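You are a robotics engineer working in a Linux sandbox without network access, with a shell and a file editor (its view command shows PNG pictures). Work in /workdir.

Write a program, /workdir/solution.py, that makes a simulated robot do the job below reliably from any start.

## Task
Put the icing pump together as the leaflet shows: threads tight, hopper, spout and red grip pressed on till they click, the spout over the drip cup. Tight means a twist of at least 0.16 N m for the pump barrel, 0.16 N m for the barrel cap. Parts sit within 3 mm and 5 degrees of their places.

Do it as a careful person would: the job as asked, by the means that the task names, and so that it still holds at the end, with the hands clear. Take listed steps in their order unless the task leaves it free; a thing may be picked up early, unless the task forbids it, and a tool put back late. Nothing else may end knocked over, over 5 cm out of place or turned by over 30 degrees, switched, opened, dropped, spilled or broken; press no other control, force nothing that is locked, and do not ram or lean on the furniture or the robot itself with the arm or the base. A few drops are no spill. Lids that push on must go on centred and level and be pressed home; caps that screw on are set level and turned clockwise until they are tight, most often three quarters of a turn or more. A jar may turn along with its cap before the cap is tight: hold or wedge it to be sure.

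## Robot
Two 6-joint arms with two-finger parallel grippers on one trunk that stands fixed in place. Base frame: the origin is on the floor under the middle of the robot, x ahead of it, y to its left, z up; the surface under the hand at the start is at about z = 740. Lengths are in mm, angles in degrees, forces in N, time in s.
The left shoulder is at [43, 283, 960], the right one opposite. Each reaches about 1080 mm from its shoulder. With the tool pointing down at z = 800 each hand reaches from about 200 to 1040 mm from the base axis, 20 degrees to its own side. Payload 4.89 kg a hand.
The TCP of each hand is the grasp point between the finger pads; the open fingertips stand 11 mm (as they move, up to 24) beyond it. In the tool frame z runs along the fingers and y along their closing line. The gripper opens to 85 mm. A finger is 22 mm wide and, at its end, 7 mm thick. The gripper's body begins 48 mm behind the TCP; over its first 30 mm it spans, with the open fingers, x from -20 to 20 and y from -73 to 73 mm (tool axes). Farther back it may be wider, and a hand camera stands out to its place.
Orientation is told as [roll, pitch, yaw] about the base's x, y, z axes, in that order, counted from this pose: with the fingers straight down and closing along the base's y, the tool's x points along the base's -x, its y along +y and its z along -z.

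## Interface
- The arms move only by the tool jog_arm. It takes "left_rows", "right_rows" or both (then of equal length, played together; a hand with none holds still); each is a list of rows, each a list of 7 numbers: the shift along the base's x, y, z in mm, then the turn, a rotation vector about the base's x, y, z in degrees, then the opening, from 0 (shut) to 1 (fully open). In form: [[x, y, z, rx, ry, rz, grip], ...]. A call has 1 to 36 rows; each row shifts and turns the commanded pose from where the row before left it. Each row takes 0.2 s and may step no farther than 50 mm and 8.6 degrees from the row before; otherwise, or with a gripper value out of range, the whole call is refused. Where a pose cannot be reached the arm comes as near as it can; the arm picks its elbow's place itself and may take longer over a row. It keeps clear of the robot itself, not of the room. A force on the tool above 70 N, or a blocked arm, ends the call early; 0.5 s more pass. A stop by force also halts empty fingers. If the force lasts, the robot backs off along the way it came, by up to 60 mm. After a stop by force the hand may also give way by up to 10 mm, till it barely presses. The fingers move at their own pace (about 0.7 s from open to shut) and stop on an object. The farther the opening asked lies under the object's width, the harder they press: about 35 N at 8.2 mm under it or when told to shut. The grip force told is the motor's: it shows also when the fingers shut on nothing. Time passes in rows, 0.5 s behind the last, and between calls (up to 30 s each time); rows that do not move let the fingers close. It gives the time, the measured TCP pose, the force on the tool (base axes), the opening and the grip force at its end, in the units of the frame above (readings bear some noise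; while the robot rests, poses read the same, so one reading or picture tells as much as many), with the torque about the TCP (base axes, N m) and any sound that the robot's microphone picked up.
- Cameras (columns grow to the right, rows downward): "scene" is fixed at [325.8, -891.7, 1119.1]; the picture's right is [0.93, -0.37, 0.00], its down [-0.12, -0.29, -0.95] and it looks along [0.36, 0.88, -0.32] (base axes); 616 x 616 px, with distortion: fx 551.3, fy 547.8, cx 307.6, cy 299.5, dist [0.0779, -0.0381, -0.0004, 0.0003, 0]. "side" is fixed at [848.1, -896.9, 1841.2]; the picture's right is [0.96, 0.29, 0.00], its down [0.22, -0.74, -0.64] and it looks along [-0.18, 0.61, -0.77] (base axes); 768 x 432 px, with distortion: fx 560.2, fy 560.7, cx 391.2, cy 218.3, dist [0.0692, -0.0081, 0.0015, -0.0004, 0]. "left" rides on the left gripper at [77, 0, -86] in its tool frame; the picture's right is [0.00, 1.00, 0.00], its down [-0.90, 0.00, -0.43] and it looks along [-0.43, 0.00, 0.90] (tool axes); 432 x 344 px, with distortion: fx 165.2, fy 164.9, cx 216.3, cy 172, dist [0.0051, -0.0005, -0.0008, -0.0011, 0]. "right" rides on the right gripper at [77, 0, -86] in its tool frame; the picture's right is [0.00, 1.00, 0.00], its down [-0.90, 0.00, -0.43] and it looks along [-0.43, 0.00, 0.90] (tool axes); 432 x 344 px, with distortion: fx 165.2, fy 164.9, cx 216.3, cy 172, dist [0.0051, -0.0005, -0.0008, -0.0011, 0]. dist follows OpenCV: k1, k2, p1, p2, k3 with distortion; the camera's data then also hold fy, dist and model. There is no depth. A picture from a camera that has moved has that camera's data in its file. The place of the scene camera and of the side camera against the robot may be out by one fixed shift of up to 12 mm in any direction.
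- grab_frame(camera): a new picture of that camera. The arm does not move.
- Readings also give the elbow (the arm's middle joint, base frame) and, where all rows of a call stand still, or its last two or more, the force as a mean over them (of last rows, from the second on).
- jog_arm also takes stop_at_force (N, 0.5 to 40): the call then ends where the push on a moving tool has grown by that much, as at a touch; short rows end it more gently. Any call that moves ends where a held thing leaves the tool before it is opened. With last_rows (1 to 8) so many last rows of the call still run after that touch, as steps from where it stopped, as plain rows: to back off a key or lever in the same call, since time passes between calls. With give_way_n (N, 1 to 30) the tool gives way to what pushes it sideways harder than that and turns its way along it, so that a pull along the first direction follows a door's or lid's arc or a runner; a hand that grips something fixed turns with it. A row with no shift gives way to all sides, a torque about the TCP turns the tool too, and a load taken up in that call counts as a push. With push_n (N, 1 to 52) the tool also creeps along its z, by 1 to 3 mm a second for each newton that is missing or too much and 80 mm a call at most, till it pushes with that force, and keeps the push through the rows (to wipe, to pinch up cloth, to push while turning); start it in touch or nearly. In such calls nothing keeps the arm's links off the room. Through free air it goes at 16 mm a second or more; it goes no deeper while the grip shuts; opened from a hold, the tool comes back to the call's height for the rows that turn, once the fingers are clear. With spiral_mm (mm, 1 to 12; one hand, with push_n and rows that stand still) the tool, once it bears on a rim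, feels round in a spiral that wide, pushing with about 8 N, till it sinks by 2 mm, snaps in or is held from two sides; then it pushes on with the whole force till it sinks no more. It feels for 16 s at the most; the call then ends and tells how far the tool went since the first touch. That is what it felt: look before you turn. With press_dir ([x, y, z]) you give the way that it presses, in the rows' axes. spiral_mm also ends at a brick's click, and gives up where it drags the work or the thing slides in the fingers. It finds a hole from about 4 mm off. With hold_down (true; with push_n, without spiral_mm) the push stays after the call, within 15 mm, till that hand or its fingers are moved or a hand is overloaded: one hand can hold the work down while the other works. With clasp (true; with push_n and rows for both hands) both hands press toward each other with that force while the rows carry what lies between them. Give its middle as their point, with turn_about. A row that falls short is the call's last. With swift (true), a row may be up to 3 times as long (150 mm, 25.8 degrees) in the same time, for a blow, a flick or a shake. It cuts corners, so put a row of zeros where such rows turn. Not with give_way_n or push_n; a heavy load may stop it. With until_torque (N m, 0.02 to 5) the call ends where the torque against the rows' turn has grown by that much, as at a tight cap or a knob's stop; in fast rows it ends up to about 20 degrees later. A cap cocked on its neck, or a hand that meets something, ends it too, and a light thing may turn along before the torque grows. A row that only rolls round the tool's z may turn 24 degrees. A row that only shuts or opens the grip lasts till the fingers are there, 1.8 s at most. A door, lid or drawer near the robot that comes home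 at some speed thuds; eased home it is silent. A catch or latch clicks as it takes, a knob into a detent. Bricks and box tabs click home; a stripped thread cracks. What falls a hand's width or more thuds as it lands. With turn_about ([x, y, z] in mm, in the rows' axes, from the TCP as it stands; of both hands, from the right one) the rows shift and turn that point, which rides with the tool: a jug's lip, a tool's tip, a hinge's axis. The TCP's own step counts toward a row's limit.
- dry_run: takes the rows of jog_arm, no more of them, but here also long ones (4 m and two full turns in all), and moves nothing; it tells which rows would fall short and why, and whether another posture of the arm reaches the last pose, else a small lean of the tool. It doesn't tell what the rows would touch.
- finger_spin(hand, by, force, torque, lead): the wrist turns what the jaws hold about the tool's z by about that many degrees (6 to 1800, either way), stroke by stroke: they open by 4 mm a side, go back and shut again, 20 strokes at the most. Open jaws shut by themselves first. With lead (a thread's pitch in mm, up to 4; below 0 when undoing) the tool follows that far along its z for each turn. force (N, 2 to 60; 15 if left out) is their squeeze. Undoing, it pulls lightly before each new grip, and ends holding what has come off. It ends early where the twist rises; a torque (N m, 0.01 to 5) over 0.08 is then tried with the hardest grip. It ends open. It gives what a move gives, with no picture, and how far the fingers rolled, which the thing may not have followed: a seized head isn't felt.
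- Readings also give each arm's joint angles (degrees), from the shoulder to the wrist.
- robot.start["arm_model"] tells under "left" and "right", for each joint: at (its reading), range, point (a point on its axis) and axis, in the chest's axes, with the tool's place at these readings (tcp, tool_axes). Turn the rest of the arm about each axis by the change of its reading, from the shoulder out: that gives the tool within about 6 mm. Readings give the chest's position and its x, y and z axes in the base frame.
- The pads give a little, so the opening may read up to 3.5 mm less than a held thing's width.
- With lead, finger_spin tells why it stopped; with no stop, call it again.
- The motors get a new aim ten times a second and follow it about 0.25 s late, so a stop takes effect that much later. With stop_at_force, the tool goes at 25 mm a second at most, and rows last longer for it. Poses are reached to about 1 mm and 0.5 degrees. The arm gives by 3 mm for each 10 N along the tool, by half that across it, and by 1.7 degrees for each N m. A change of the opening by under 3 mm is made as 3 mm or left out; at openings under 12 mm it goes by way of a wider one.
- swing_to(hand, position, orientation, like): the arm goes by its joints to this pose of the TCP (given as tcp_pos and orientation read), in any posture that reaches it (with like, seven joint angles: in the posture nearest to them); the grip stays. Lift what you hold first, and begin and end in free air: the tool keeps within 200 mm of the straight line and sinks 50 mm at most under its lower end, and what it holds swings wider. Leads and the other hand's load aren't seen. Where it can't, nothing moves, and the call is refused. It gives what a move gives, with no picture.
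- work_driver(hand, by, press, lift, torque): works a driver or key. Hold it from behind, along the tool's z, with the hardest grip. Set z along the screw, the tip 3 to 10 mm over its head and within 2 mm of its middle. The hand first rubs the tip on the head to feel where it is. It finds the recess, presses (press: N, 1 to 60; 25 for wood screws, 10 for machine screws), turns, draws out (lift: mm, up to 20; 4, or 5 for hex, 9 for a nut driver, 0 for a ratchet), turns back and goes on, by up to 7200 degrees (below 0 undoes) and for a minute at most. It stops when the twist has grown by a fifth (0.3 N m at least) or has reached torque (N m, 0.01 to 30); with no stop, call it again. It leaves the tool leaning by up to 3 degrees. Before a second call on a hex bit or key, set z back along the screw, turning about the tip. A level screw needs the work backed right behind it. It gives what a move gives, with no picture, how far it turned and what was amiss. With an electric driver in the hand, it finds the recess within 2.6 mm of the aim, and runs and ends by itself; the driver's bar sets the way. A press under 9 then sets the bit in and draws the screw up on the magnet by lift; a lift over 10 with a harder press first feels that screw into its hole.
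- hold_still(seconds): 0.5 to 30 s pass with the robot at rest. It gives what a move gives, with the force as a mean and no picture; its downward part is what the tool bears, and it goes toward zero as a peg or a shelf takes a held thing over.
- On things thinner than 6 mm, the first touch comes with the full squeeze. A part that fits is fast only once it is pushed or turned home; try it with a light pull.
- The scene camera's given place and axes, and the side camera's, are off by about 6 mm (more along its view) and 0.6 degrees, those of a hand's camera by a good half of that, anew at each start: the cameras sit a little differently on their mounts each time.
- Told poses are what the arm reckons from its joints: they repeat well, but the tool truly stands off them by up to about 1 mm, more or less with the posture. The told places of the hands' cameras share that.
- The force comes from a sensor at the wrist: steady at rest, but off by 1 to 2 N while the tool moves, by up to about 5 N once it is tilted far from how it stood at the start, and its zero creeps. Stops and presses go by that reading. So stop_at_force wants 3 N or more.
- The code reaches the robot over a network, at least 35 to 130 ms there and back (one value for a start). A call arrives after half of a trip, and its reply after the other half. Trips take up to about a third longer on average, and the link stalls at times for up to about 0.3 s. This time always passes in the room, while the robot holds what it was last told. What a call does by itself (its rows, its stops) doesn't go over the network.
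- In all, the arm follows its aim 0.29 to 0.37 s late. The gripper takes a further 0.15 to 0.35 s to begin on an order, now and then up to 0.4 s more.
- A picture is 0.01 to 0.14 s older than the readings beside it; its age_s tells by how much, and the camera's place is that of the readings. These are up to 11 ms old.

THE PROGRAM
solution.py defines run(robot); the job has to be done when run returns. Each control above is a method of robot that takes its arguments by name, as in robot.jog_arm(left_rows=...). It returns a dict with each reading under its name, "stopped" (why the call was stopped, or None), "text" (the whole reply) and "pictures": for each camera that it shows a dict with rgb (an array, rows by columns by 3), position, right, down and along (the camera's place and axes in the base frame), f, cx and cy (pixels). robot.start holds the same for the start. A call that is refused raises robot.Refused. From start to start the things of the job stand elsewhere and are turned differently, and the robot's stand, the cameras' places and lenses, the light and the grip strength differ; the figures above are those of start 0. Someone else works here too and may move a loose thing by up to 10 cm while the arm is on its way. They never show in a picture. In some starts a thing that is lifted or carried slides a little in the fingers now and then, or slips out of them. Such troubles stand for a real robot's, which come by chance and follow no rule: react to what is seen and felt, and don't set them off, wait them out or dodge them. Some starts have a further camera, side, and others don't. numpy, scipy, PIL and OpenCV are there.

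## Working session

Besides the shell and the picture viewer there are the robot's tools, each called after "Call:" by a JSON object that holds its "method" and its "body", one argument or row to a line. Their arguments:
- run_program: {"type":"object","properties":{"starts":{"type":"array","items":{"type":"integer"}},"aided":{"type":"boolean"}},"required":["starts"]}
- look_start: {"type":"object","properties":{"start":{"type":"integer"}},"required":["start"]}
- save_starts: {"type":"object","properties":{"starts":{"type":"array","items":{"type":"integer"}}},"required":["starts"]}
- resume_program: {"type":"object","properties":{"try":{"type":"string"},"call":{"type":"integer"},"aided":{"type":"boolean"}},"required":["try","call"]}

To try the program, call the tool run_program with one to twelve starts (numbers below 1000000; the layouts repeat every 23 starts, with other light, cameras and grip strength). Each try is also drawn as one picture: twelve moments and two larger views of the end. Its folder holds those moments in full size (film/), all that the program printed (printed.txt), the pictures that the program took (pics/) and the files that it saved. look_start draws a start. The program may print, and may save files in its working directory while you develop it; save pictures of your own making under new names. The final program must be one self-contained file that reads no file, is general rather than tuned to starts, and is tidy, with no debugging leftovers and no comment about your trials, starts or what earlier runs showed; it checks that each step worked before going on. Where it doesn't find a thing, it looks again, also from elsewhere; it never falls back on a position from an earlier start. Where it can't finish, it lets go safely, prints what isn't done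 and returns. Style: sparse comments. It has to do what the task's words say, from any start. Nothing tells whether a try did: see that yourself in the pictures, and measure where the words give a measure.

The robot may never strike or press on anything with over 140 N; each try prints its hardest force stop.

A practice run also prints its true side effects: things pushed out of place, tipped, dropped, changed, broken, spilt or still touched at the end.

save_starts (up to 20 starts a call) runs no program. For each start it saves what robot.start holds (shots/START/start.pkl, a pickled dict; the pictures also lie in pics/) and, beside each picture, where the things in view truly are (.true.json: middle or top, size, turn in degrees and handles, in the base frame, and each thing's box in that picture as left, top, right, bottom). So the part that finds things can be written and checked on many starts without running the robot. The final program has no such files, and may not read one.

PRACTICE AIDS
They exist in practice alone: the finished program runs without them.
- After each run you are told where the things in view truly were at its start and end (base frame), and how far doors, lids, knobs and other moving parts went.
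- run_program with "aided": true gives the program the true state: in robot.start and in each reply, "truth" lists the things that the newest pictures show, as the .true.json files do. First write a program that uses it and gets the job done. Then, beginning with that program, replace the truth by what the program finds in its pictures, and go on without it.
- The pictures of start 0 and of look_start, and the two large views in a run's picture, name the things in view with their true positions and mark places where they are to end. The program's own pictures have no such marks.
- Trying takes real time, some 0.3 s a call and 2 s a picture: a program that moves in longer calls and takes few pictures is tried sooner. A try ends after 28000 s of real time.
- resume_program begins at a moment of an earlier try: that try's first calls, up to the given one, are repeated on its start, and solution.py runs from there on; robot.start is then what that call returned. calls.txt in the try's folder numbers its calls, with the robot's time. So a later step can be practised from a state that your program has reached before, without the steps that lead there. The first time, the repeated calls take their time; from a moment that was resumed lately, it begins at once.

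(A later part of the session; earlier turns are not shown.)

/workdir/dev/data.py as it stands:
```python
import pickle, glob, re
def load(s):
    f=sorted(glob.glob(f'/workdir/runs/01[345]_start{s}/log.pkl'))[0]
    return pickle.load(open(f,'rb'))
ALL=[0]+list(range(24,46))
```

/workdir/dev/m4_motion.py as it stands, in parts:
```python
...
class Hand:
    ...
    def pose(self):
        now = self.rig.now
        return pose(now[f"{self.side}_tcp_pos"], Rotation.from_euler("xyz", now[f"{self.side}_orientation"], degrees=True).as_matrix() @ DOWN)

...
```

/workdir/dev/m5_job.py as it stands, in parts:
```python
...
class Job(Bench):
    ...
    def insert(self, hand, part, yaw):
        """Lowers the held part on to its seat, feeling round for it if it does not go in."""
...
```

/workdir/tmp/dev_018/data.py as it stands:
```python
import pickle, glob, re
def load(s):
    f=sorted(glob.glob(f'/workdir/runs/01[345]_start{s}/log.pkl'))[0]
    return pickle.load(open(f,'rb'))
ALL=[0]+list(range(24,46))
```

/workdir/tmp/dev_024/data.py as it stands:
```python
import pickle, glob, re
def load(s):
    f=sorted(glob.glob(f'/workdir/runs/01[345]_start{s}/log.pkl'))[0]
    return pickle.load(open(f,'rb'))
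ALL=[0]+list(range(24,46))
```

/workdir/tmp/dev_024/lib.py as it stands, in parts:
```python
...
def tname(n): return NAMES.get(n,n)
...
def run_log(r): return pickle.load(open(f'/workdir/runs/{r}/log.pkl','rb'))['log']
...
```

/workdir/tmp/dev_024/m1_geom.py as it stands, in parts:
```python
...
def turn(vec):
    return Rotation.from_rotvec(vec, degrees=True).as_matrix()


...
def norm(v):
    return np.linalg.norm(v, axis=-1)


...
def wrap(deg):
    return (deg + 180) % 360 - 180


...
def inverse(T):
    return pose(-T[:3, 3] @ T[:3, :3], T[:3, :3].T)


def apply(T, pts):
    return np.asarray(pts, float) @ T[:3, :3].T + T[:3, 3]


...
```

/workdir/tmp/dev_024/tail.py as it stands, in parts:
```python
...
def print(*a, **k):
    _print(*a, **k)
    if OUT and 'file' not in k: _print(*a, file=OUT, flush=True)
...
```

Call:
{"method": "run_program", "body": {
  "starts": [278,279,280,283,287,293,294,296,297,298],
  "aided": true
}}

```text
start 278: the program ran to its end; ended at 1365 s after 480 calls; force stops 0; side effects: none; picture: runs/027_start278/film.png
truly, at the start (base frame, mm): pump base middle [662.0, 87.0, 777.0], turned 0.0 degrees; inlet valve middle [609.0, 203.0, 750.0], turned 39.0 degrees; outlet valve middle [721.0, 284.0, 769.0], turned -53.0 degrees; gasket ring middle [701.0, 370.0, 754.0], turned -89.0 degrees; hopper lid middle [524.0, 382.0, 755.0], turned -6.0 degrees; drip cup middle [797.0, 311.0, 765.0], turned -89.0 degrees; piston middle [696.0, -136.0, 800.0], turned -167.0 degrees; stroke collar middle [608.0, -195.0, 757.0], turned 145.0 degrees; hopper middle [793.0, 495.0, 794.0], turned -134.0 degrees; pump barrel middle [902.0, -183.0, 761.0], turned -97.0 degrees; barrel cap middle [828.0, -232.0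, 758.0], turned 117.0 degrees; plunger grip middle [643.0, -415.0, 755.0], turned 41.0 degrees; spout middle [756.0, -378.0, 758.0], turned -80.0 degrees; hopper board middle [711.0, 385.0, 751.0], turned -89.0 degrees; barrel board middle [726.0, -227.0, 756.0], turned -89.0 degrees
truly, at the end (base frame, mm): pump base middle [662.0, 87.0, 777.0], turned 0.0 degrees; inlet valve middle [584.0, 117.0, 809.0], turned -177.0 degrees; outlet valve middle [747.0, 117.0, 809.0], turned 60.0 degrees; gasket ring middle [584.0, 116.0, 794.0], turned 14.0 degrees; hopper lid middle [584.0, 115.0, 895.0], turned -16.0 degrees; drip cup middle [748.0, 42.0, 773.0], turned -153.0 degrees; piston middle [672.0, 117.0, 850.0], turned -142.0 degrees; stroke collar middle [672.0, 117.0, 878.0], turned -95.0 degrees; hopper middle [584.0, 116.0, 843.0], turned -30.0 degrees; pump barrel middle [672.0, 117.0, 828.0], turned 39.0 degrees; barrel cap middle [672.0, 117.0, 863.0], turned 132.0 degrees; plunger grip middle [672.0, 117.0, 903.0], turned -86.0 degrees; spout middle [747.0, 85.0, 830.0], turned -1.0 degrees; hopper board middle [711.0, 385.0, 751.0], turned -89.0 degrees
cap: the grip missed
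inlet valve: the inlet valve slipped out
The pump is assembled. cpu 166

start 279: the program ran to its end; ended at 1161 s after 405 calls; force stops 0; side effects: none; picture: runs/027_start279/film.png
truly, at the start (base frame, mm): pump base middle [714.0, 98.0, 777.0], turned 161.0 degrees; inlet valve middle [587.0, 296.0, 769.0], turned 27.0 degrees; outlet valve middle [699.0, 265.0, 769.0], turned 81.0 degrees; gasket ring middle [708.0, 504.0, 754.0], turned 27.0 degrees; hopper lid middle [545.0, 419.0, 761.0], turned 113.0 degrees; drip cup middle [797.0, 307.0, 765.0], turned -90.0 degrees; piston middle [663.0, -269.0, 800.0], turned 49.0 degrees; stroke collar middle [597.0, -232.0, 757.0], turned 0.0 degrees; hopper middle [796.0, 395.0, 794.0], turned -9.0 degrees; pump barrel middle [838.0, -190.0, 769.0], turned 61.0 degrees; barrel cap middle [560.0, -94.0, 758.0], turned 115.0 degrees; plunger grip middle [570.0, -393.0, 755.0], turned -107.0 degrees; spout middle [807.0, -340.0, 755.0], turned -18.0 degrees; barrel board middle [695.0, -208.0, 756.0], turned -92.0 degrees; hopper board middle [713.0, 382.0, 751.0], turned -90.0 degrees
truly, at the end (base frame, mm): pump base middle [714.0, 98.0, 777.0], turned 161.0 degrees; inlet valve middle [778.0, 44.0, 809.0], turned 153.0 degrees; outlet valve middle [624.0, 97.0, 809.0], turned 152.0 degrees; gasket ring middle [778.0, 43.0, 794.0], turned -177.0 degrees; hopper lid middle [778.0, 44.0, 895.0], turned -35.0 degrees; drip cup middle [649.0, 169.0, 773.0], turned -140.0 degrees; piston middle [694.0, 73.0, 850.0], turned -64.0 degrees; stroke collar middle [695.0, 73.0, 878.0], turned -7.0 degrees; hopper middle [778.0, 44.0, 843.0], turned -175.0 degrees; pump barrel middle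 [695.0, 73.0, 828.0], turned -49.0 degrees; barrel cap middle [695.0, 73.0, 863.0], turned 82.0 degrees; plunger grip middle [694.0, 73.0, 903.0], turned 49.0 degrees; spout middle [635.0, 128.0, 830.0], turned 160.0 degrees; hopper board middle [713.0, 382.0, 751.0], turned -90.0 degrees
The pump is assembled. cpu 132

start 280: the program ran to its end; ended at 1390 s after 487 calls; force stops 0; side effects: none; picture: runs/027_start280/film.png
truly, at the start (base frame, mm): pump base middle [608.0, 81.0, 777.0], turned 119.0 degrees; inlet valve middle [894.0, 460.0, 759.0], turned -128.0 degrees; outlet valve middle [669.0, 500.0, 769.0], turned 140.0 degrees; gasket ring middle [714.0, 370.0, 754.0], turned -90.0 degrees; hopper lid middle [621.0, 422.0, 765.0], turned -95.0 degrees; drip cup middle [793.0, 358.0, 765.0], turned 168.0 degrees; piston middle [719.0, -151.0, 800.0], turned 55.0 degrees; stroke collar middle [621.0, -207.0, 757.0], turned -166.0 degrees; hopper middle [772.0, 492.0, 794.0], turned -87.0 degrees; pump barrel middle [843.0, -164.0, 771.0], turned 115.0 degrees; barrel cap middle [874.0, -271.0, 756.0], turned -110.0 degrees; plunger grip middle [905.0, -360.0, 755.0], turned 64.0 degrees; spout middle [704.0, -380.0, 757.0], turned 161.0 degrees; hopper board middle [724.0, 385.0, 751.0], turned -90.0 degrees; barrel board middle [725.0, -230.0, 756.0], turned -90.0 degrees; pump leaflet middle [985.0, 80.0, 873.0], turned -90.0 degrees
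truly, at the end (base frame, mm): pump base middle [608.0, 81.0, 777.0], turned 119.0 degrees; inlet valve middle [619.0, -2.0, 809.0], turned -136.0 degrees; outlet valve middle [541.0, 142.0, 809.0], turned -79.0 degrees; gasket ring middle [619.0, -2.0, 794.0], turned -44.0 degrees; hopper lid middle [620.0, -2.0, 895.0], turned 22.0 degrees; drip cup middle [608.0, 177.0, 773.0], turned 175.0 degrees; piston middle [577.0, 75.0, 850.0], turned -160.0 degrees; stroke collar middle [577.0, 75.0, 878.0], turned 6.0 degrees; hopper middle [619.0, -2.0, 843.0], turned 33.0 degrees; pump barrel middle [577.0, 76.0, 828.0], turned 35.0 degrees; barrel cap middle [577.0, 76.0, 863.0], turned -144.0 degrees; plunger grip middle [577.0, 75.0, 903.0], turned -166.0 degrees; spout middle [569.0, 157.0, 830.0], turned 119.0 degrees; hopper board middle [724.0, 385.0, 751.0], turned -90.0 degrees
collar: the collar slipped out
The pump is assembled. cpu 155

start 283: the program ran to its end; ended at 1352 s after 460 calls; force stops 0; side effects: none; picture: runs/027_start283/film.png
truly, at the start (base frame, mm): pump base middle [606.0, 17.0, 777.0], turned -76.0 degrees; inlet valve middle [494.0, 206.0, 759.0], turned -31.0 degrees; outlet valve middle [714.0, 235.0, 769.0], turned 126.0 degrees; gasket ring middle [670.0, 316.0, 754.0], turned -91.0 degrees; hopper lid middle [529.0, 361.0, 763.0], turned -121.0 degrees; drip cup middle [758.0, 298.0, 765.0], turned -174.0 degrees; piston middle [729.0, -343.0, 800.0], turned 114.0 degrees; stroke collar middle [546.0, -296.0, 757.0], turned 113.0 degrees; hopper middle [687.0, 445.0, 794.0], turned -41.0 degrees; pump barrel middle [837.0, -426.0, 766.0], turned -108.0 degrees; barrel cap middle [777.0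, -197.0, 758.0], turned 47.0 degrees; plunger grip middle [526.0, -480.0, 755.0], turned -110.0 degrees; spout middle [680.0, -428.0, 758.0], turned -122.0 degrees; barrel board middle [675.0, -280.0, 756.0], turned -90.0 degrees; hopper board middle [680.0, 330.0, 751.0], turned -91.0 degrees; pump leaflet middle [945.0, 27.0, 873.0], turned -91.0 degrees
truly, at the end (base frame, mm): pump base middle [606.0, 17.0, 777.0], turned -76.0 degrees; inlet valve middle [616.0, 99.0, 809.0], turned 15.0 degrees; outlet valve middle [656.0, -59.0, 809.0], turned -132.0 degrees; gasket ring middle [616.0, 99.0, 794.0], turned -165.0 degrees; hopper lid middle [616.0, 99.0, 895.0], turned 132.0 degrees; drip cup middle [582.0, -77.0, 773.0], turned -163.0 degrees; piston middle [638.0, 15.0, 850.0], turned 85.0 degrees; stroke collar middle [638.0, 14.0, 878.0], turned 164.0 degrees; hopper middle [616.0, 99.0, 843.0], turned -124.0 degrees; pump barrel middle [638.0, 14.0, 828.0], turned 35.0 degrees; barrel cap middle [638.0, 14.0, 863.0], turned -79.0 degrees; plunger grip middle [638.0, 15.0, 903.0], turned -164.0 degrees; spout middle [625.0, -66.0, 830.0], turned -77.0 degrees; hopper board middle [680.0, 330.0, 751.0], turned -91.0 degrees
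lid: the lid slipped out
The pump is assembled. cpu 143

start 287: the program ran to its end; ended at 1277 s after 435 calls; force stops 0; side effects: none; picture: runs/027_start287/film.png
truly, at the start (base frame, mm): pump base middle [640.0, -23.0, 777.0], turned 25.0 degrees; inlet valve middle [548.0, 203.0, 769.0], turned 26.0 degrees; outlet valve middle [633.0, 380.0, 769.0], turned -148.0 degrees; gasket ring middle [665.0, 275.0, 754.0], turned -90.0 degrees; hopper lid middle [516.0, 323.0, 762.0], turned 149.0 degrees; drip cup middle [683.0, 178.0, 765.0], turned -39.0 degrees; piston middle [613.0, -257.0, 800.0], turned 162.0 degrees; stroke collar middle [520.0, -363.0, 747.0], turned -67.0 degrees; hopper middle [757.0, 291.0, 794.0], turned -100.0 degrees; pump barrel middle [832.0, -421.0, 767.0], turned -16.0 degrees; barrel cap middle [518.0, -245.0, 754.0], turned 101.0 degrees; plunger grip middle [798.0, -279.0, 765.0], turned 90.0 degrees; spout middle [697.0, -454.0, 757.0], turned 106.0 degrees; barrel board middle [675.0, -330.0, 756.0], turned -90.0 degrees; hopper board middle [675.0, 290.0, 751.0], turned -90.0 degrees
truly, at the end (base frame, mm): pump base middle [640.0, -23.0, 777.0], turned 25.0 degrees; inlet valve middle [556.0, -28.0, 809.0], turned -127.0 degrees; outlet valve middle [705.0, 39.0, 809.0], turned -122.0 degrees; gasket ring middle [557.0, -29.0, 794.0], turned -24.0 degrees; hopper lid middle [556.0, -28.0, 895.0], turned 174.0 degrees; drip cup middle [737.0, -29.0, 773.0], turned -27.0 degrees; piston middle [637.0, 9.0, 850.0], turned 44.0 degrees; stroke collar middle [637.0, 8.0, 878.0], turned -107.0 degrees; hopper middle [556.0, -28.0, 843.0], turned 31.0 degrees; pump barrel middle [636.0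, 8.0, 828.0], turned 21.0 degrees; barrel cap middle [636.0, 8.0, 863.0], turned 104.0 degrees; plunger grip middle [637.0, 9.0, 903.0], turned -142.0 degrees; spout middle [718.0, 10.0, 830.0], turned 25.0 degrees; barrel board middle [675.0, -330.0, 756.0], turned -90.0 degrees
The pump is assembled. cpu 156

start 293: the program ran to its end; ended at 1182 s after 420 calls; force stops 0; side effects: none; picture: runs/027_start293/film.png
truly, at the start (base frame, mm): pump base middle [602.0, 25.0, 777.0], turned 46.0 degrees; inlet valve middle [568.0, 445.0, 769.0], turned 175.0 degrees; outlet valve middle [619.0, 223.0, 769.0], turned -142.0 degrees; gasket ring middle [641.0, 367.0, 754.0], turned 99.0 degrees; hopper lid middle [490.0, 363.0, 755.0], turned 178.0 degrees; drip cup middle [686.0, 218.0, 765.0], turned 169.0 degrees; piston middle [672.0, -283.0, 800.0], turned -166.0 degrees; stroke collar middle [518.0, -331.0, 751.0], turned 85.0 degrees; hopper middle [720.0, 458.0, 794.0], turned 96.0 degrees; pump barrel middle [765.0, -212.0, 787.0], turned -88.0 degrees; barrel cap middle [513.0, -189.0, 753.0], turned -54.0 degrees; plunger grip middle [554.0, -420.0, 765.0], turned -10.0 degrees; spout middle [820.0, -306.0, 757.0], turned -149.0 degrees; barrel board middle [677.0, -290.0, 756.0], turned -88.0 degrees; hopper board middle [677.0, 336.0, 751.0], turned -92.0 degrees
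truly, at the end (base frame, mm): pump base middle [602.0, 25.0, 777.0], turned 46.0 degrees; inlet valve middle [526.0, -10.0, 809.0], turned -45.0 degrees; outlet valve middle [638.0, 108.0, 809.0], turned 146.0 degrees; gasket ring middle [526.0, -11.0, 794.0], turned 162.0 degrees; hopper lid middle [526.0, -11.0, 895.0], turned -130.0 degrees; drip cup middle [693.0, 55.0, 773.0], turned -107.0 degrees; piston middle [587.0, 53.0, 850.0], turned 19.0 degrees; stroke collar middle [587.0, 54.0, 878.0], turned -35.0 degrees; hopper middle [526.0, -10.0, 843.0], turned 141.0 degrees; pump barrel middle [587.0, 53.0, 828.0], turned 60.0 degrees; barrel cap middle [587.0, 53.0, 863.0], turned 77.0 degrees; plunger grip middle [587.0, 53.0, 903.0], turned -65.0 degrees; spout middle [662.0, 85.0, 830.0], turned 46.0 degrees; hopper board middle [677.0, 336.0, 751.0], turned -92.0 degrees
The pump is assembled. cpu 144

start 294: the program ran to its end; ended at 1163 s after 431 calls; force stops 0; side effects: none; picture: runs/027_start294/film.png
truly, at the start (base frame, mm): pump base middle [723.0, 71.0, 777.0], turned -79.0 degrees; inlet valve middle [535.0, 275.0, 750.0], turned -95.0 degrees; outlet valve middle [658.0, 273.0, 769.0], turned -96.0 degrees; gasket ring middle [673.0, 362.0, 754.0], turned 43.0 degrees; hopper lid middle [537.0, 404.0, 755.0], turned 115.0 degrees; drip cup middle [787.0, 262.0, 765.0], turned 79.0 degrees; piston middle [726.0, -283.0, 800.0], turned -5.0 degrees; stroke collar middle [618.0, -290.0, 757.0], turned -106.0 degrees; hopper middle [671.0, 489.0, 794.0], turned 82.0 degrees; pump barrel middle [816.0, -197.0, 772.0], turned 166.0 degrees; barrel cap middle [546.0, -97.0, 748.0], turned 105.0 degrees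; plunger grip middle [656.0, -429.0, 755.0], turned 9.0 degrees; spout middle [914.0, -341.0, 752.0], turned -66.0 degrees; hopper board middle [725.0, 390.0, 751.0], turned -90.0 degrees; barrel board middle [725.0, -230.0, 756.0], turned -90.0 degrees; pump leaflet middle [983.0, 102.0, 873.0], turned -90.0 degrees
truly, at the end (base frame, mm): pump base middle [723.0, 71.0, 777.0], turned -79.0 degrees; inlet valve middle [737.0, 153.0, 809.0], turned 178.0 degrees; outlet valve middle [769.0, -7.0, 809.0], turned 34.0 degrees; gasket ring middle [738.0, 153.0, 794.0], turned -77.0 degrees; hopper lid middle [737.0, 153.0, 895.0], turned 33.0 degrees; drip cup middle [693.0, -22.0, 773.0], turned 91.0 degrees; piston middle [755.0, 67.0, 850.0], turned 156.0 degrees; stroke collar middle [754.0, 67.0, 878.0], turned -65.0 degrees; hopper middle [737.0, 154.0, 843.0], turned 3.0 degrees; pump barrel middle [754.0, 67.0, 828.0], turned -76.0 degrees; barrel cap middle [754.0, 67.0, 863.0], turned -172.0 degrees; plunger grip middle [755.0, 67.0, 903.0], turned -158.0 degrees; spout middle [737.0, -12.0, 830.0], turned -79.0 degrees; hopper board middle [725.0, 390.0, 751.0], turned -90.0 degrees
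The pump is assembled. cpu 132

start 296: the program ran to its end; ended at 1652 s after 576 calls; force stops 0; side effects: none; picture: runs/027_start296/film.png
truly, at the start (base frame, mm): pump base middle [619.0, -40.0, 777.0], turned -19.0 degrees; inlet valve middle [612.0, 144.0, 759.0], turned -151.0 degrees; outlet valve middle [648.0, 239.0, 769.0], turned -124.0 degrees; gasket ring middle [715.0, 275.0, 754.0], turned -90.0 degrees; hopper lid middle [609.0, 315.0, 765.0], turned -3.0 degrees; drip cup middle [789.0, 220.0, 765.0], turned 147.0 degrees; piston middle [729.0, -292.0, 800.0], turned -156.0 degrees; stroke collar middle [564.0, -299.0, 747.0], turned -155.0 degrees; hopper middle [800.0, 350.0, 794.0], turned -90.0 degrees; pump barrel middle [590.0, -492.0, 762.0], turned -47.0 degrees; barrel cap middle [631.0, -279.0, 758.0], turned -94.0 degrees; plunger grip middle [672.0, -525.0, 755.0], turned 68.0 degrees; spout middle [906.0, -308.0, 757.0], turned -16.0 degrees; barrel board middle [725.0, -330.0, 756.0], turned -90.0 degrees; hopper board middle [725.0, 290.0, 751.0], turned -90.0 degrees
truly, at the end (base frame, mm): pump base middle [619.0, -40.0, 777.0], turned -19.0 degrees; inlet valve middle [555.0, 13.0, 809.0], turned -109.0 degrees; outlet valve middle [709.0, -39.0, 809.0], turned -66.0 degrees; gasket ring middle [555.0, 13.0, 794.0], turned 48.0 degrees; hopper lid middle [556.0, 12.0, 895.0], turned -25.0 degrees; drip cup middle [685.0, -111.0, 773.0], turned 163.0 degrees; piston middle [639.0, -15.0, 850.0], turned -52.0 degrees; stroke collar middle [638.0, -15.0, 878.0], turned 8.0 degrees; hopper middle [555.0, 13.0, 843.0], turned -109.0 degrees; pump barrel middle [638.0, -15.0, 828.0],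 turned -21.0 degrees; barrel cap middle [638.0, -15.0, 863.0], turned 155.0 degrees; plunger grip middle [639.0, -15.0, 903.0], turned -43.0 degrees; spout middle [699.0, -70.0, 830.0], turned -19.0 degrees
ring: the ring slipped out
spout: the spout slipped out
hopper: the hopper slipped out
The pump is assembled. cpu 194

start 297: the program ran to its end; ended at 1352 s after 468 calls; force stops 0; side effects: none; picture: runs/027_start297/film.png
truly, at the start (base frame, mm): pump base middle [732.0, -64.0, 777.0], turned 9.0 degrees; inlet valve middle [932.0, 214.0, 759.0], turned 81.0 degrees; outlet valve middle [714.0, 212.0, 769.0], turned -143.0 degrees; gasket ring middle [730.0, 118.0, 754.0], turned -51.0 degrees; hopper lid middle [622.0, 239.0, 763.0], turned 64.0 degrees; drip cup middle [824.0, 122.0, 765.0], turned 21.0 degrees; piston middle [735.0, -285.0, 800.0], turned -74.0 degrees; stroke collar middle [596.0, -419.0, 751.0], turned -94.0 degrees; hopper middle [762.0, 337.0, 794.0], turned 36.0 degrees; pump barrel middle [933.0, -516.0, 761.0], turned -18.0 degrees; barrel cap middle [873.0, -370.0, 758.0], turned -127.0 degrees; plunger grip middle [994.0, -376.0, 755.0], turned -64.0 degrees; spout middle [863.0, -573.0, 752.0], turned -76.0 degrees; barrel board middle [754.0, -391.0, 756.0], turned -86.0 degrees; hopper board middle [775.0, 240.0, 751.0], turned -90.0 degrees
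truly, at the end (base frame, mm): pump base middle [732.0, -64.0, 777.0], turned 9.0 degrees; inlet valve middle [651.0, -46.0, 809.0], turned -130.0 degrees; outlet valve middle [811.0, -20.0, 809.0], turned 20.0 degrees; gasket ring middle [650.0, -47.0, 794.0], turned -39.0 degrees; hopper lid middle [650.0, -47.0, 895.0], turned 44.0 degrees; drip cup middle [824.0, -95.0, 773.0], turned 115.0 degrees; piston middle [737.0, -33.0, 850.0], turned -2.0 degrees; stroke collar middle [737.0, -33.0, 878.0], turned 55.0 degrees; hopper middle [650.0, -46.0, 843.0], turned 41.0 degrees; pump barrel middle [737.0, -32.0, 828.0], turned 58.0 degrees; barrel cap middle [737.0, -32.0, 863.0], turned -110.0 degrees; plunger grip middle [737.0, -33.0, 903.0], turned -157.0 degrees; spout middle [816.0, -53.0, 830.0], turned 9.0 degrees
The pump is assembled. cpu 159

start 298: the program ran to its end; ended at 1230 s after 426 calls; force stops 0; side effects: none; picture: runs/027_start298/film.png
truly, at the start (base frame, mm): pump base middle [553.0, 25.0, 777.0], turned -155.0 degrees; inlet valve middle [860.0, 308.0, 750.0], turned 141.0 degrees; outlet valve middle [701.0, 305.0, 769.0], turned 170.0 degrees; gasket ring middle [630.0, 299.0, 754.0], turned 176.0 degrees; hopper lid middle [491.0, 385.0, 760.0], turned -3.0 degrees; drip cup middle [708.0, 251.0, 765.0], turned 170.0 degrees; piston middle [600.0, -276.0, 800.0], turned 57.0 degrees; stroke collar middle [514.0, -320.0, 747.0], turned 30.0 degrees; hopper middle [739.0, 431.0, 794.0], turned 111.0 degrees; pump barrel middle [827.0, -235.0, 767.0], turned -58.0 degrees; barrel cap middle [668.0, -438.0, 748.0], turned 71.0 degrees; plunger grip middle [577.0, -396.0, 765.0], turned -19.0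 degrees; spout middle [812.0, -345.0, 789.0], turned 46.0 degrees; hopper board middle [669.0, 327.0, 751.0], turned -87.0 degrees; barrel board middle [675.0, -280.0, 756.0], turned -90.0 degrees
truly, at the end (base frame, mm): pump base middle [553.0, 24.0, 777.0], turned -155.0 degrees; inlet valve middle [636.0, 30.0, 809.0], turned -37.0 degrees; outlet valve middle [488.0, -39.0, 809.0], turned 157.0 degrees; gasket ring middle [636.0, 31.0, 794.0], turned -122.0 degrees; hopper lid middle [636.0, 30.0, 895.0], turned -154.0 degrees; drip cup middle [456.0, 31.0, 773.0], turned -103.0 degrees; piston middle [557.0, -7.0, 850.0], turned -35.0 degrees; stroke collar middle [557.0, -7.0, 878.0], turned -61.0 degrees; hopper middle [636.0, 30.0, 843.0], turned -27.0 degrees; pump barrel middle [557.0, -7.0, 828.0], turned -54.0 degrees; barrel cap middle [557.0, -7.0, 863.0], turned 6.0 degrees; plunger grip middle [557.0, -7.0, 903.0], turned 166.0 degrees; spout middle [475.0, -9.0, 830.0], turned -155.0 degrees; hopper board middle [669.0, 327.0, 751.0], turned -87.0 degrees
The pump is assembled. cpu 137
```

```bash
cd /workdir; cat > dev/t_end.py <<'E'
import sys,glob; sys.path.insert(0,'/workdir/dev')
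from lib import *
W={'barrel':(10,30,828),'piston':(10,30,850),'cap':(10,30,863),'collar':(10,30,878),'grip':(10,30,903),'inlet valve':(-78,30,809),'outlet valve':(85,30,809),'ring':(-78,30,794),'cup':(85,-46,773),'spout':(85,-2.5,830),'hopper':(-78,30,843),'lid':(-78,30,895)}
for r in sorted(glob.glob('/workdir/runs/'+sys.argv[1]+'_*')):
    tr={}
    for e in run_log(os.path.basename(r)):
        if e['kind']=='pic':
            for t in e['truth'] or []: tr[t['name']]=t
    b=tr['pump base']; B=pose([*b['centre'][:2],0],turn(Z*b['yaw']))
    print(r[-8:],' '.join('%s %.1f/%d'%(n[:3],norm(apply(inverse(B),tr[tname(n)]['centre'])-w),tr[tname(n)]['tilt']) for n,w in W.items()),'yaw %d'%wrap(tr['spout']['yaw']-b['yaw']))
E
python dev/t_end.py 024; python dev/t_end.py 027; awk '/===== cap/,/===== collar/' runs/027_start278/dbg.txt | cut -c1-230 | grep -v neighbour;  grep "SPIRAL\|REACH\|pushed 3\|pushed 4" runs/027_*/dbg.txt | cut -c1-200
```

```text
start230 bar 0.3/0 pis 1.0/0 cap 0.3/0 col 0.3/0 gri 1.0/0 inl 0.6/0 out 1.7/0 rin 0.6/0 cup 0.7/0 spo 0.9/0 hop 0.6/0 lid 0.4/0 yaw -2
start231 bar 0.6/0 pis 1.1/0 cap 0.6/0 col 0.6/180 gri 1.1/0 inl 1.3/0 out 1.0/0 rin 1.3/0 cup 1.7/0 spo 1.0/0 hop 0.7/0 lid 0.3/0 yaw 0
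start235 bar 0.2/0 pis 0.2/0 cap 0.2/0 col 0.2/0 gri 0.2/0 inl 0.5/0 out 0.9/0 rin 1.3/0 cup 1.2/0 spo 0.6/0 hop 0.6/0 lid 0.6/0 yaw 0
start239 bar 0.6/0 pis 0.5/0 cap 0.6/0 col 0.5/0 gri 0.5/0 inl 1.5/0 out 0.7/0 rin 1.4/0 cup 1.0/0 spo 1.0/0 hop 0.6/0 lid 1.5/0 yaw 0
start240 bar 0.5/0 pis 0.5/0 cap 0.5/0 col 0.5/0 gri 0.5/0 inl 0.8/0 out 1.7/0 rin 0.3/0 cup 1.8/0 spo 0.9/0 hop 0.8/0 lid 1.5/0 yaw 1
start242 bar 0.6/0 pis 0.4/0 cap 0.6/0 col 1.0/0 gri 0.4/0 inl 0.1/0 out 0.6/0 rin 1.1/0 cup 0.4/0 spo 0.5/0 hop 0.1/0 lid 1.1/0 yaw -1
start244 bar 1.1/0 pis 1.1/0 cap 1.1/0 col 1.1/0 gri 1.1/0 inl 1.2/0 out 0.7/0 rin 1.8/0 cup 1.0/0 spo 0.4/0 hop 0.5/0 lid 1.2/0 yaw 1
start245 bar 1.1/0 pis 0.5/0 cap 1.1/0 col 1.1/0 gri 0.5/0 inl 0.8/0 out 0.6/0 rin 0.8/0 cup 0.5/0 spo 0.5/0 hop 0.3/0 lid 1.5/0 yaw 0
start246 bar 0.2/0 pis 0.2/0 cap 0.2/0 col 0.2/180 gri 0.2/0 inl 0.5/0 out 0.9/0 rin 1.3/0 cup 0.6/0 spo 1.2/0 hop 0.5/0 lid 1.3/0 yaw 0
start249 bar 0.4/0 pis 0.4/0 cap 0.4/0 col 0.4/0 gri 0.4/0 inl 0.1/0 out 1.4/0 rin 1.0/0 cup 1.3/0 spo 0.4/0 hop 0.1/0 lid 1.1/0 yaw 0
start278 bar 0.0/0 pis 0.0/0 cap 0.0/0 col 0.0/0 gri 0.0/0 inl 0.0/0 out 0.0/0 rin 1.0/0 cup 1.4/0 spo 0.5/0 hop 1.0/0 lid 2.0/0 yaw -1
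start279 bar 0.2/0 pis 0.8/0 cap 0.2/0 col 0.2/0 gri 0.8/0 inl 0.2/0 out 0.3/0 rin 1.2/0 cup 0.4/0 spo 0.6/0 hop 0.2/0 lid 0.2/0 yaw -1
start280 bar 0.8/0 pis 0.2/0 cap 0.8/0 col 0.2/0 gri 0.2/0 inl 0.6/0 out 1.3/0 rin 0.6/0 cup 1.2/0 spo 0.4/0 hop 0.6/0 lid 0.5/0 yaw 0
start283 bar 0.7/0 pis 0.6/0 cap 0.7/0 col 0.7/0 gri 0.6/0 inl 1.0/0 out 0.8/0 rin 1.0/0 cup 0.4/0 spo 0.9/0 hop 1.0/0 lid 1.0/0 yaw -1
start287 bar 0.6/0 pis 0.8/0 cap 0.6/0 col 0.7/0 gri 0.8/0 inl 1.0/0 out 1.3/0 rin 0.4/0 cup 0.6/0 spo 0.7/0 hop 1.0/0 lid 1.0/0 yaw 0
start293 bar 0.4/0 pis 0.4/0 cap 0.4/0 col 1.0/180 gri 0.4/0 inl 0.4/0 out 1.8/0 rin 0.8/0 cup 1.4/0 spo 1.0/0 hop 0.4/0 lid 0.8/0 yaw 0
start294 bar 0.4/0 pis 0.6/0 cap 0.4/0 col 0.4/0 gri 0.6/0 inl 0.6/0 out 0.4/0 rin 0.5/0 cup 1.3/0 spo 0.9/0 hop 0.9/0 lid 0.6/0 yaw 0
start296 bar 0.2/0 pis 0.8/0 cap 0.2/0 col 0.2/0 gri 0.8/0 inl 0.8/0 out 0.3/0 rin 0.8/0 cup 0.6/0 spo 0.4/0 hop 0.8/0 lid 2.0/0 yaw 0
start297 bar 0.8/0 pis 0.3/0 cap 0.8/0 col 0.3/180 gri 0.3/0 inl 0.9/0 out 1.1/0 rin 0.5/0 cup 1.4/0 spo 0.4/0 hop 0.6/0 lid 0.5/0 yaw 0
start298 bar 0.6/0 pis 0.6/0 cap 0.6/0 col 0.6/0 gri 0.6/0 inl 0.4/0 out 0.7/0 rin 1.3/0 cup 1.3/0 spo 0.7/0 hop 0.4/0 lid 0.4/0 yaw 0
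  [143 p51 434s] ===== cap
  [149 p54 448s] track cap [ 827.9 -231.5  757.9] t0 {err [-0.1  0.5 -0.1] 0} [0.85 0.85 0.45 0.22 0.12 0.45] True
  [149 p54 448s] plan right [-9.70 [49.60 0 16 0 None 0] 65.60 True 0.00 180.00 [671.59 116.84 861.  ] 0.01]
  [152 p55 457s] pre-grasp cap [ 827.9 -231.5  757.9] t0 {err [-0.1  0.5 -0.1] 0} 0.69 [ 0.04  0.08 -0.  ]
  [155 p55 464s] gripped 0.00 24.50
cap: the grip missed
  [164 p58 483s] track cap [ 768.1 -174.2  757.9] t0 {err [ 0.1 -0.2 -0.1] 0} [0.00 0.84 0.48 0.26 0.25 0.48] True
  [170 p61 498s] track cap [ 768.1 -174.2  758. ] t0 {err [ 0.1 -0.2 -0. ] 0} [0.81 0.81 0.43 0.19 0.18 0.43] True
  [170 p61 498s] plan right [-10.70 [49.60 0 16 0 None 0] 65.60 True 0.00 180.00 [671.59 116.84 861.  ] 0.01]
  [173 p62 507s] pre-grasp cap [ 768.1 -174.1  758. ] t0 {err [ 0.1 -0.1 -0. ] 0} 0.70 [ 0.07  0.05 -0.  ]
  [176 p62 514s] gripped 49.90 31.90
  [179 p63 522s] hover base base [661.5  86.7 780.4] t0 {err [-0.5 -0.3  3.4] 0} 0.65 [-0.31 -0.08] 0.78
  [179 p63 522s] in hand cap [671.6 116.4 929.7] t0 {err [-0.4  0.4 -0.3] 0} 0.58 0.57 [ 0.17  0.01 -0.21] [0.   0.13 0.  ] 0.32
  [181 p63 530s] down 0.31 [-0.1  0. ]
  [187 p63 610s] spun None 1030.00 -4.14 73.90
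  [188 p63 635s] spun the twist at the wrist rose to the torque asked for 1068.00 -3.64 73.90
  [190 p63 639s] ===== collar
runs/027_start280/dbg.txt:  [153 p52 466s] SPIRAL -0.80 [ 0.44 -0.37]
runs/027_start280/dbg.txt:  [303 p89 914s] SPIRAL 1.70 [0.78 5.47]
runs/027_start280/dbg.txt:  [327 p95 979s] SPIRAL -0.49 [0.42 0.79]
runs/027_start280/dbg.txt:  [425 p124 1231s] SPIRAL 0.00 [ 0.21 -0.63]
runs/027_start283/dbg.txt:  [138 p47 452s] SPIRAL 2.21 [-1.27 -0.78]
runs/027_start283/dbg.txt:  [147 p48 488s] SPIRAL 1.20 [-0.23 -0.59]
runs/027_start283/dbg.txt:  [220 p65 775s] SPIRAL 0.42 [ 1.8  -1.01]
runs/027_start283/dbg.txt:  [372 p105 1152s] SPIRAL 2.48 [ 0.67 -0.32]
runs/027_start287/dbg.txt:  [225 p69 748s] SPIRAL -0.08 [-1.33 -0.38]
runs/027_start287/dbg.txt:  [303 p89 941s] SPIRAL -4.50 [-0.03 -0.44]
runs/027_start296/dbg.txt:  [242 p74 809s] SPIRAL 0.01 [-1.32 -1.33]
runs/027_start296/dbg.txt:  [572 p166 1642s] SPIRAL 0.08 [ 1.07 -0.27]
runs/027_start297/dbg.txt:  [243 p74 792s] SPIRAL -0.09 [ 0.81 -1.75]
```

View /workdir/runs/027_start296/film.png

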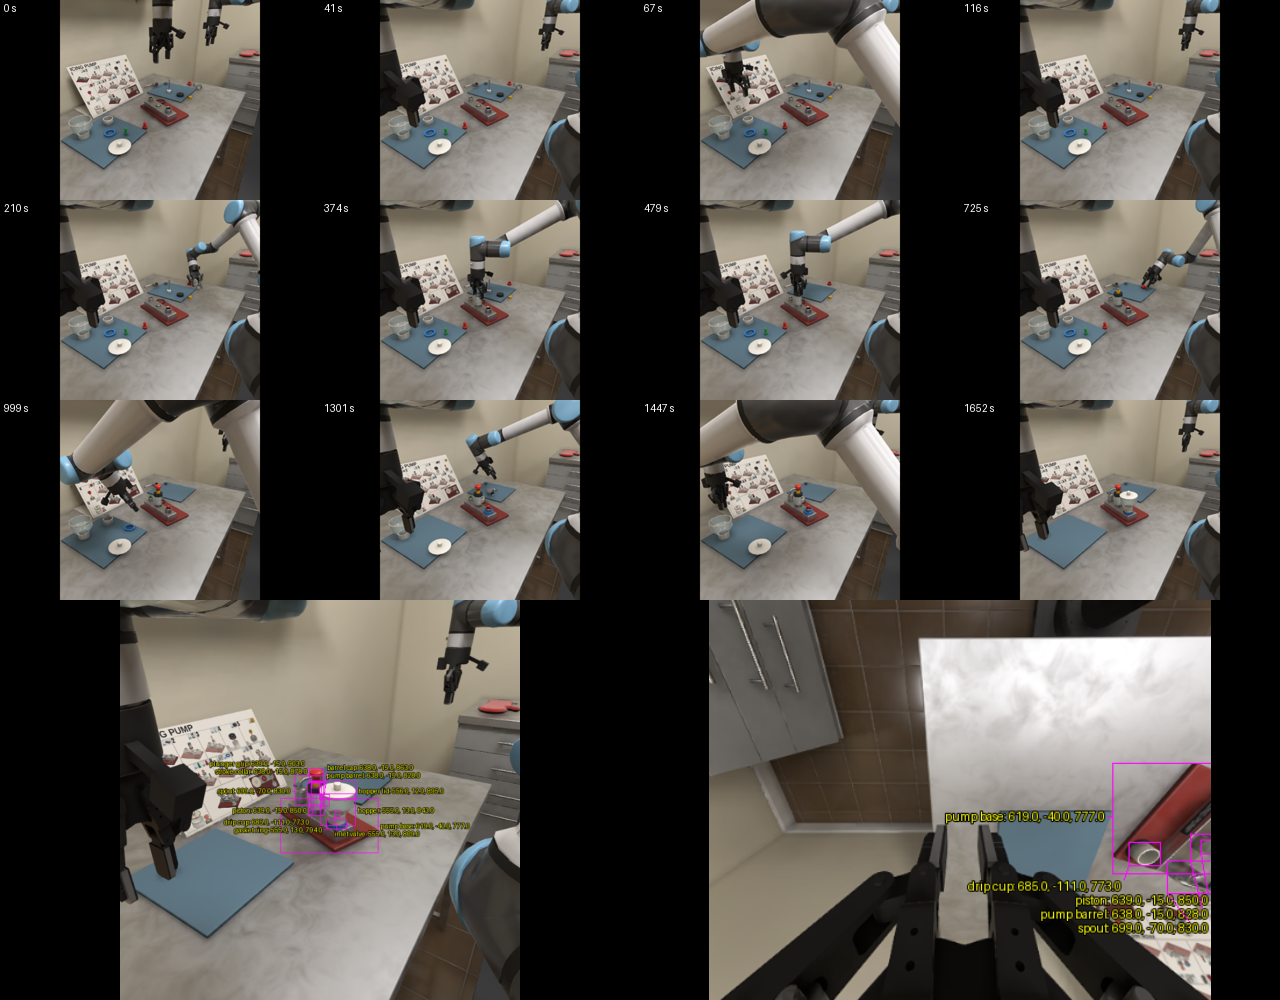

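```bash
cd /workdir && cat dev/build.py && wc -l dev/m*.py && cp solution.py tmp/sol_027_dev.py && python dev/build.py final && wc -l solution.py && grep -n "dbg" solution.py; free -m
```

```text
import sys,re
src=''.join(open(f'/workdir/dev/{m}.py').read() for m in ('m1_geom','m2_vision','m3_things','m4_motion','m5_job'))
if 'final' in sys.argv: src=''.join(l for l in src.splitlines(True) if not l.lstrip().startswith('dbg('))
else: src+='\nSTRESS = %s\n'%('stress' in sys.argv)+open('/workdir/dev/tail.py').read()
if 'barrel' in sys.argv: src+=open('/workdir/dev/tail_barrel.py').read()
compile(src,'solution.py','exec')
open('/workdir/solution.py','w').write(src); print(len(src.splitlines()),'lines')
  207 dev/m1_geom.py
  382 dev/m2_vision.py
  183 dev/m3_things.py
  322 dev/m4_motion.py
  529 dev/m5_job.py
   18 dev/mont.py
   52 dev/motion0.py
 1693 total
1603 lines
1603 solution.py
               total        used        free      shared  buff/cache   available
Mem:            3984         367        2992          13         871        3617
Swap:              0           0           0
```

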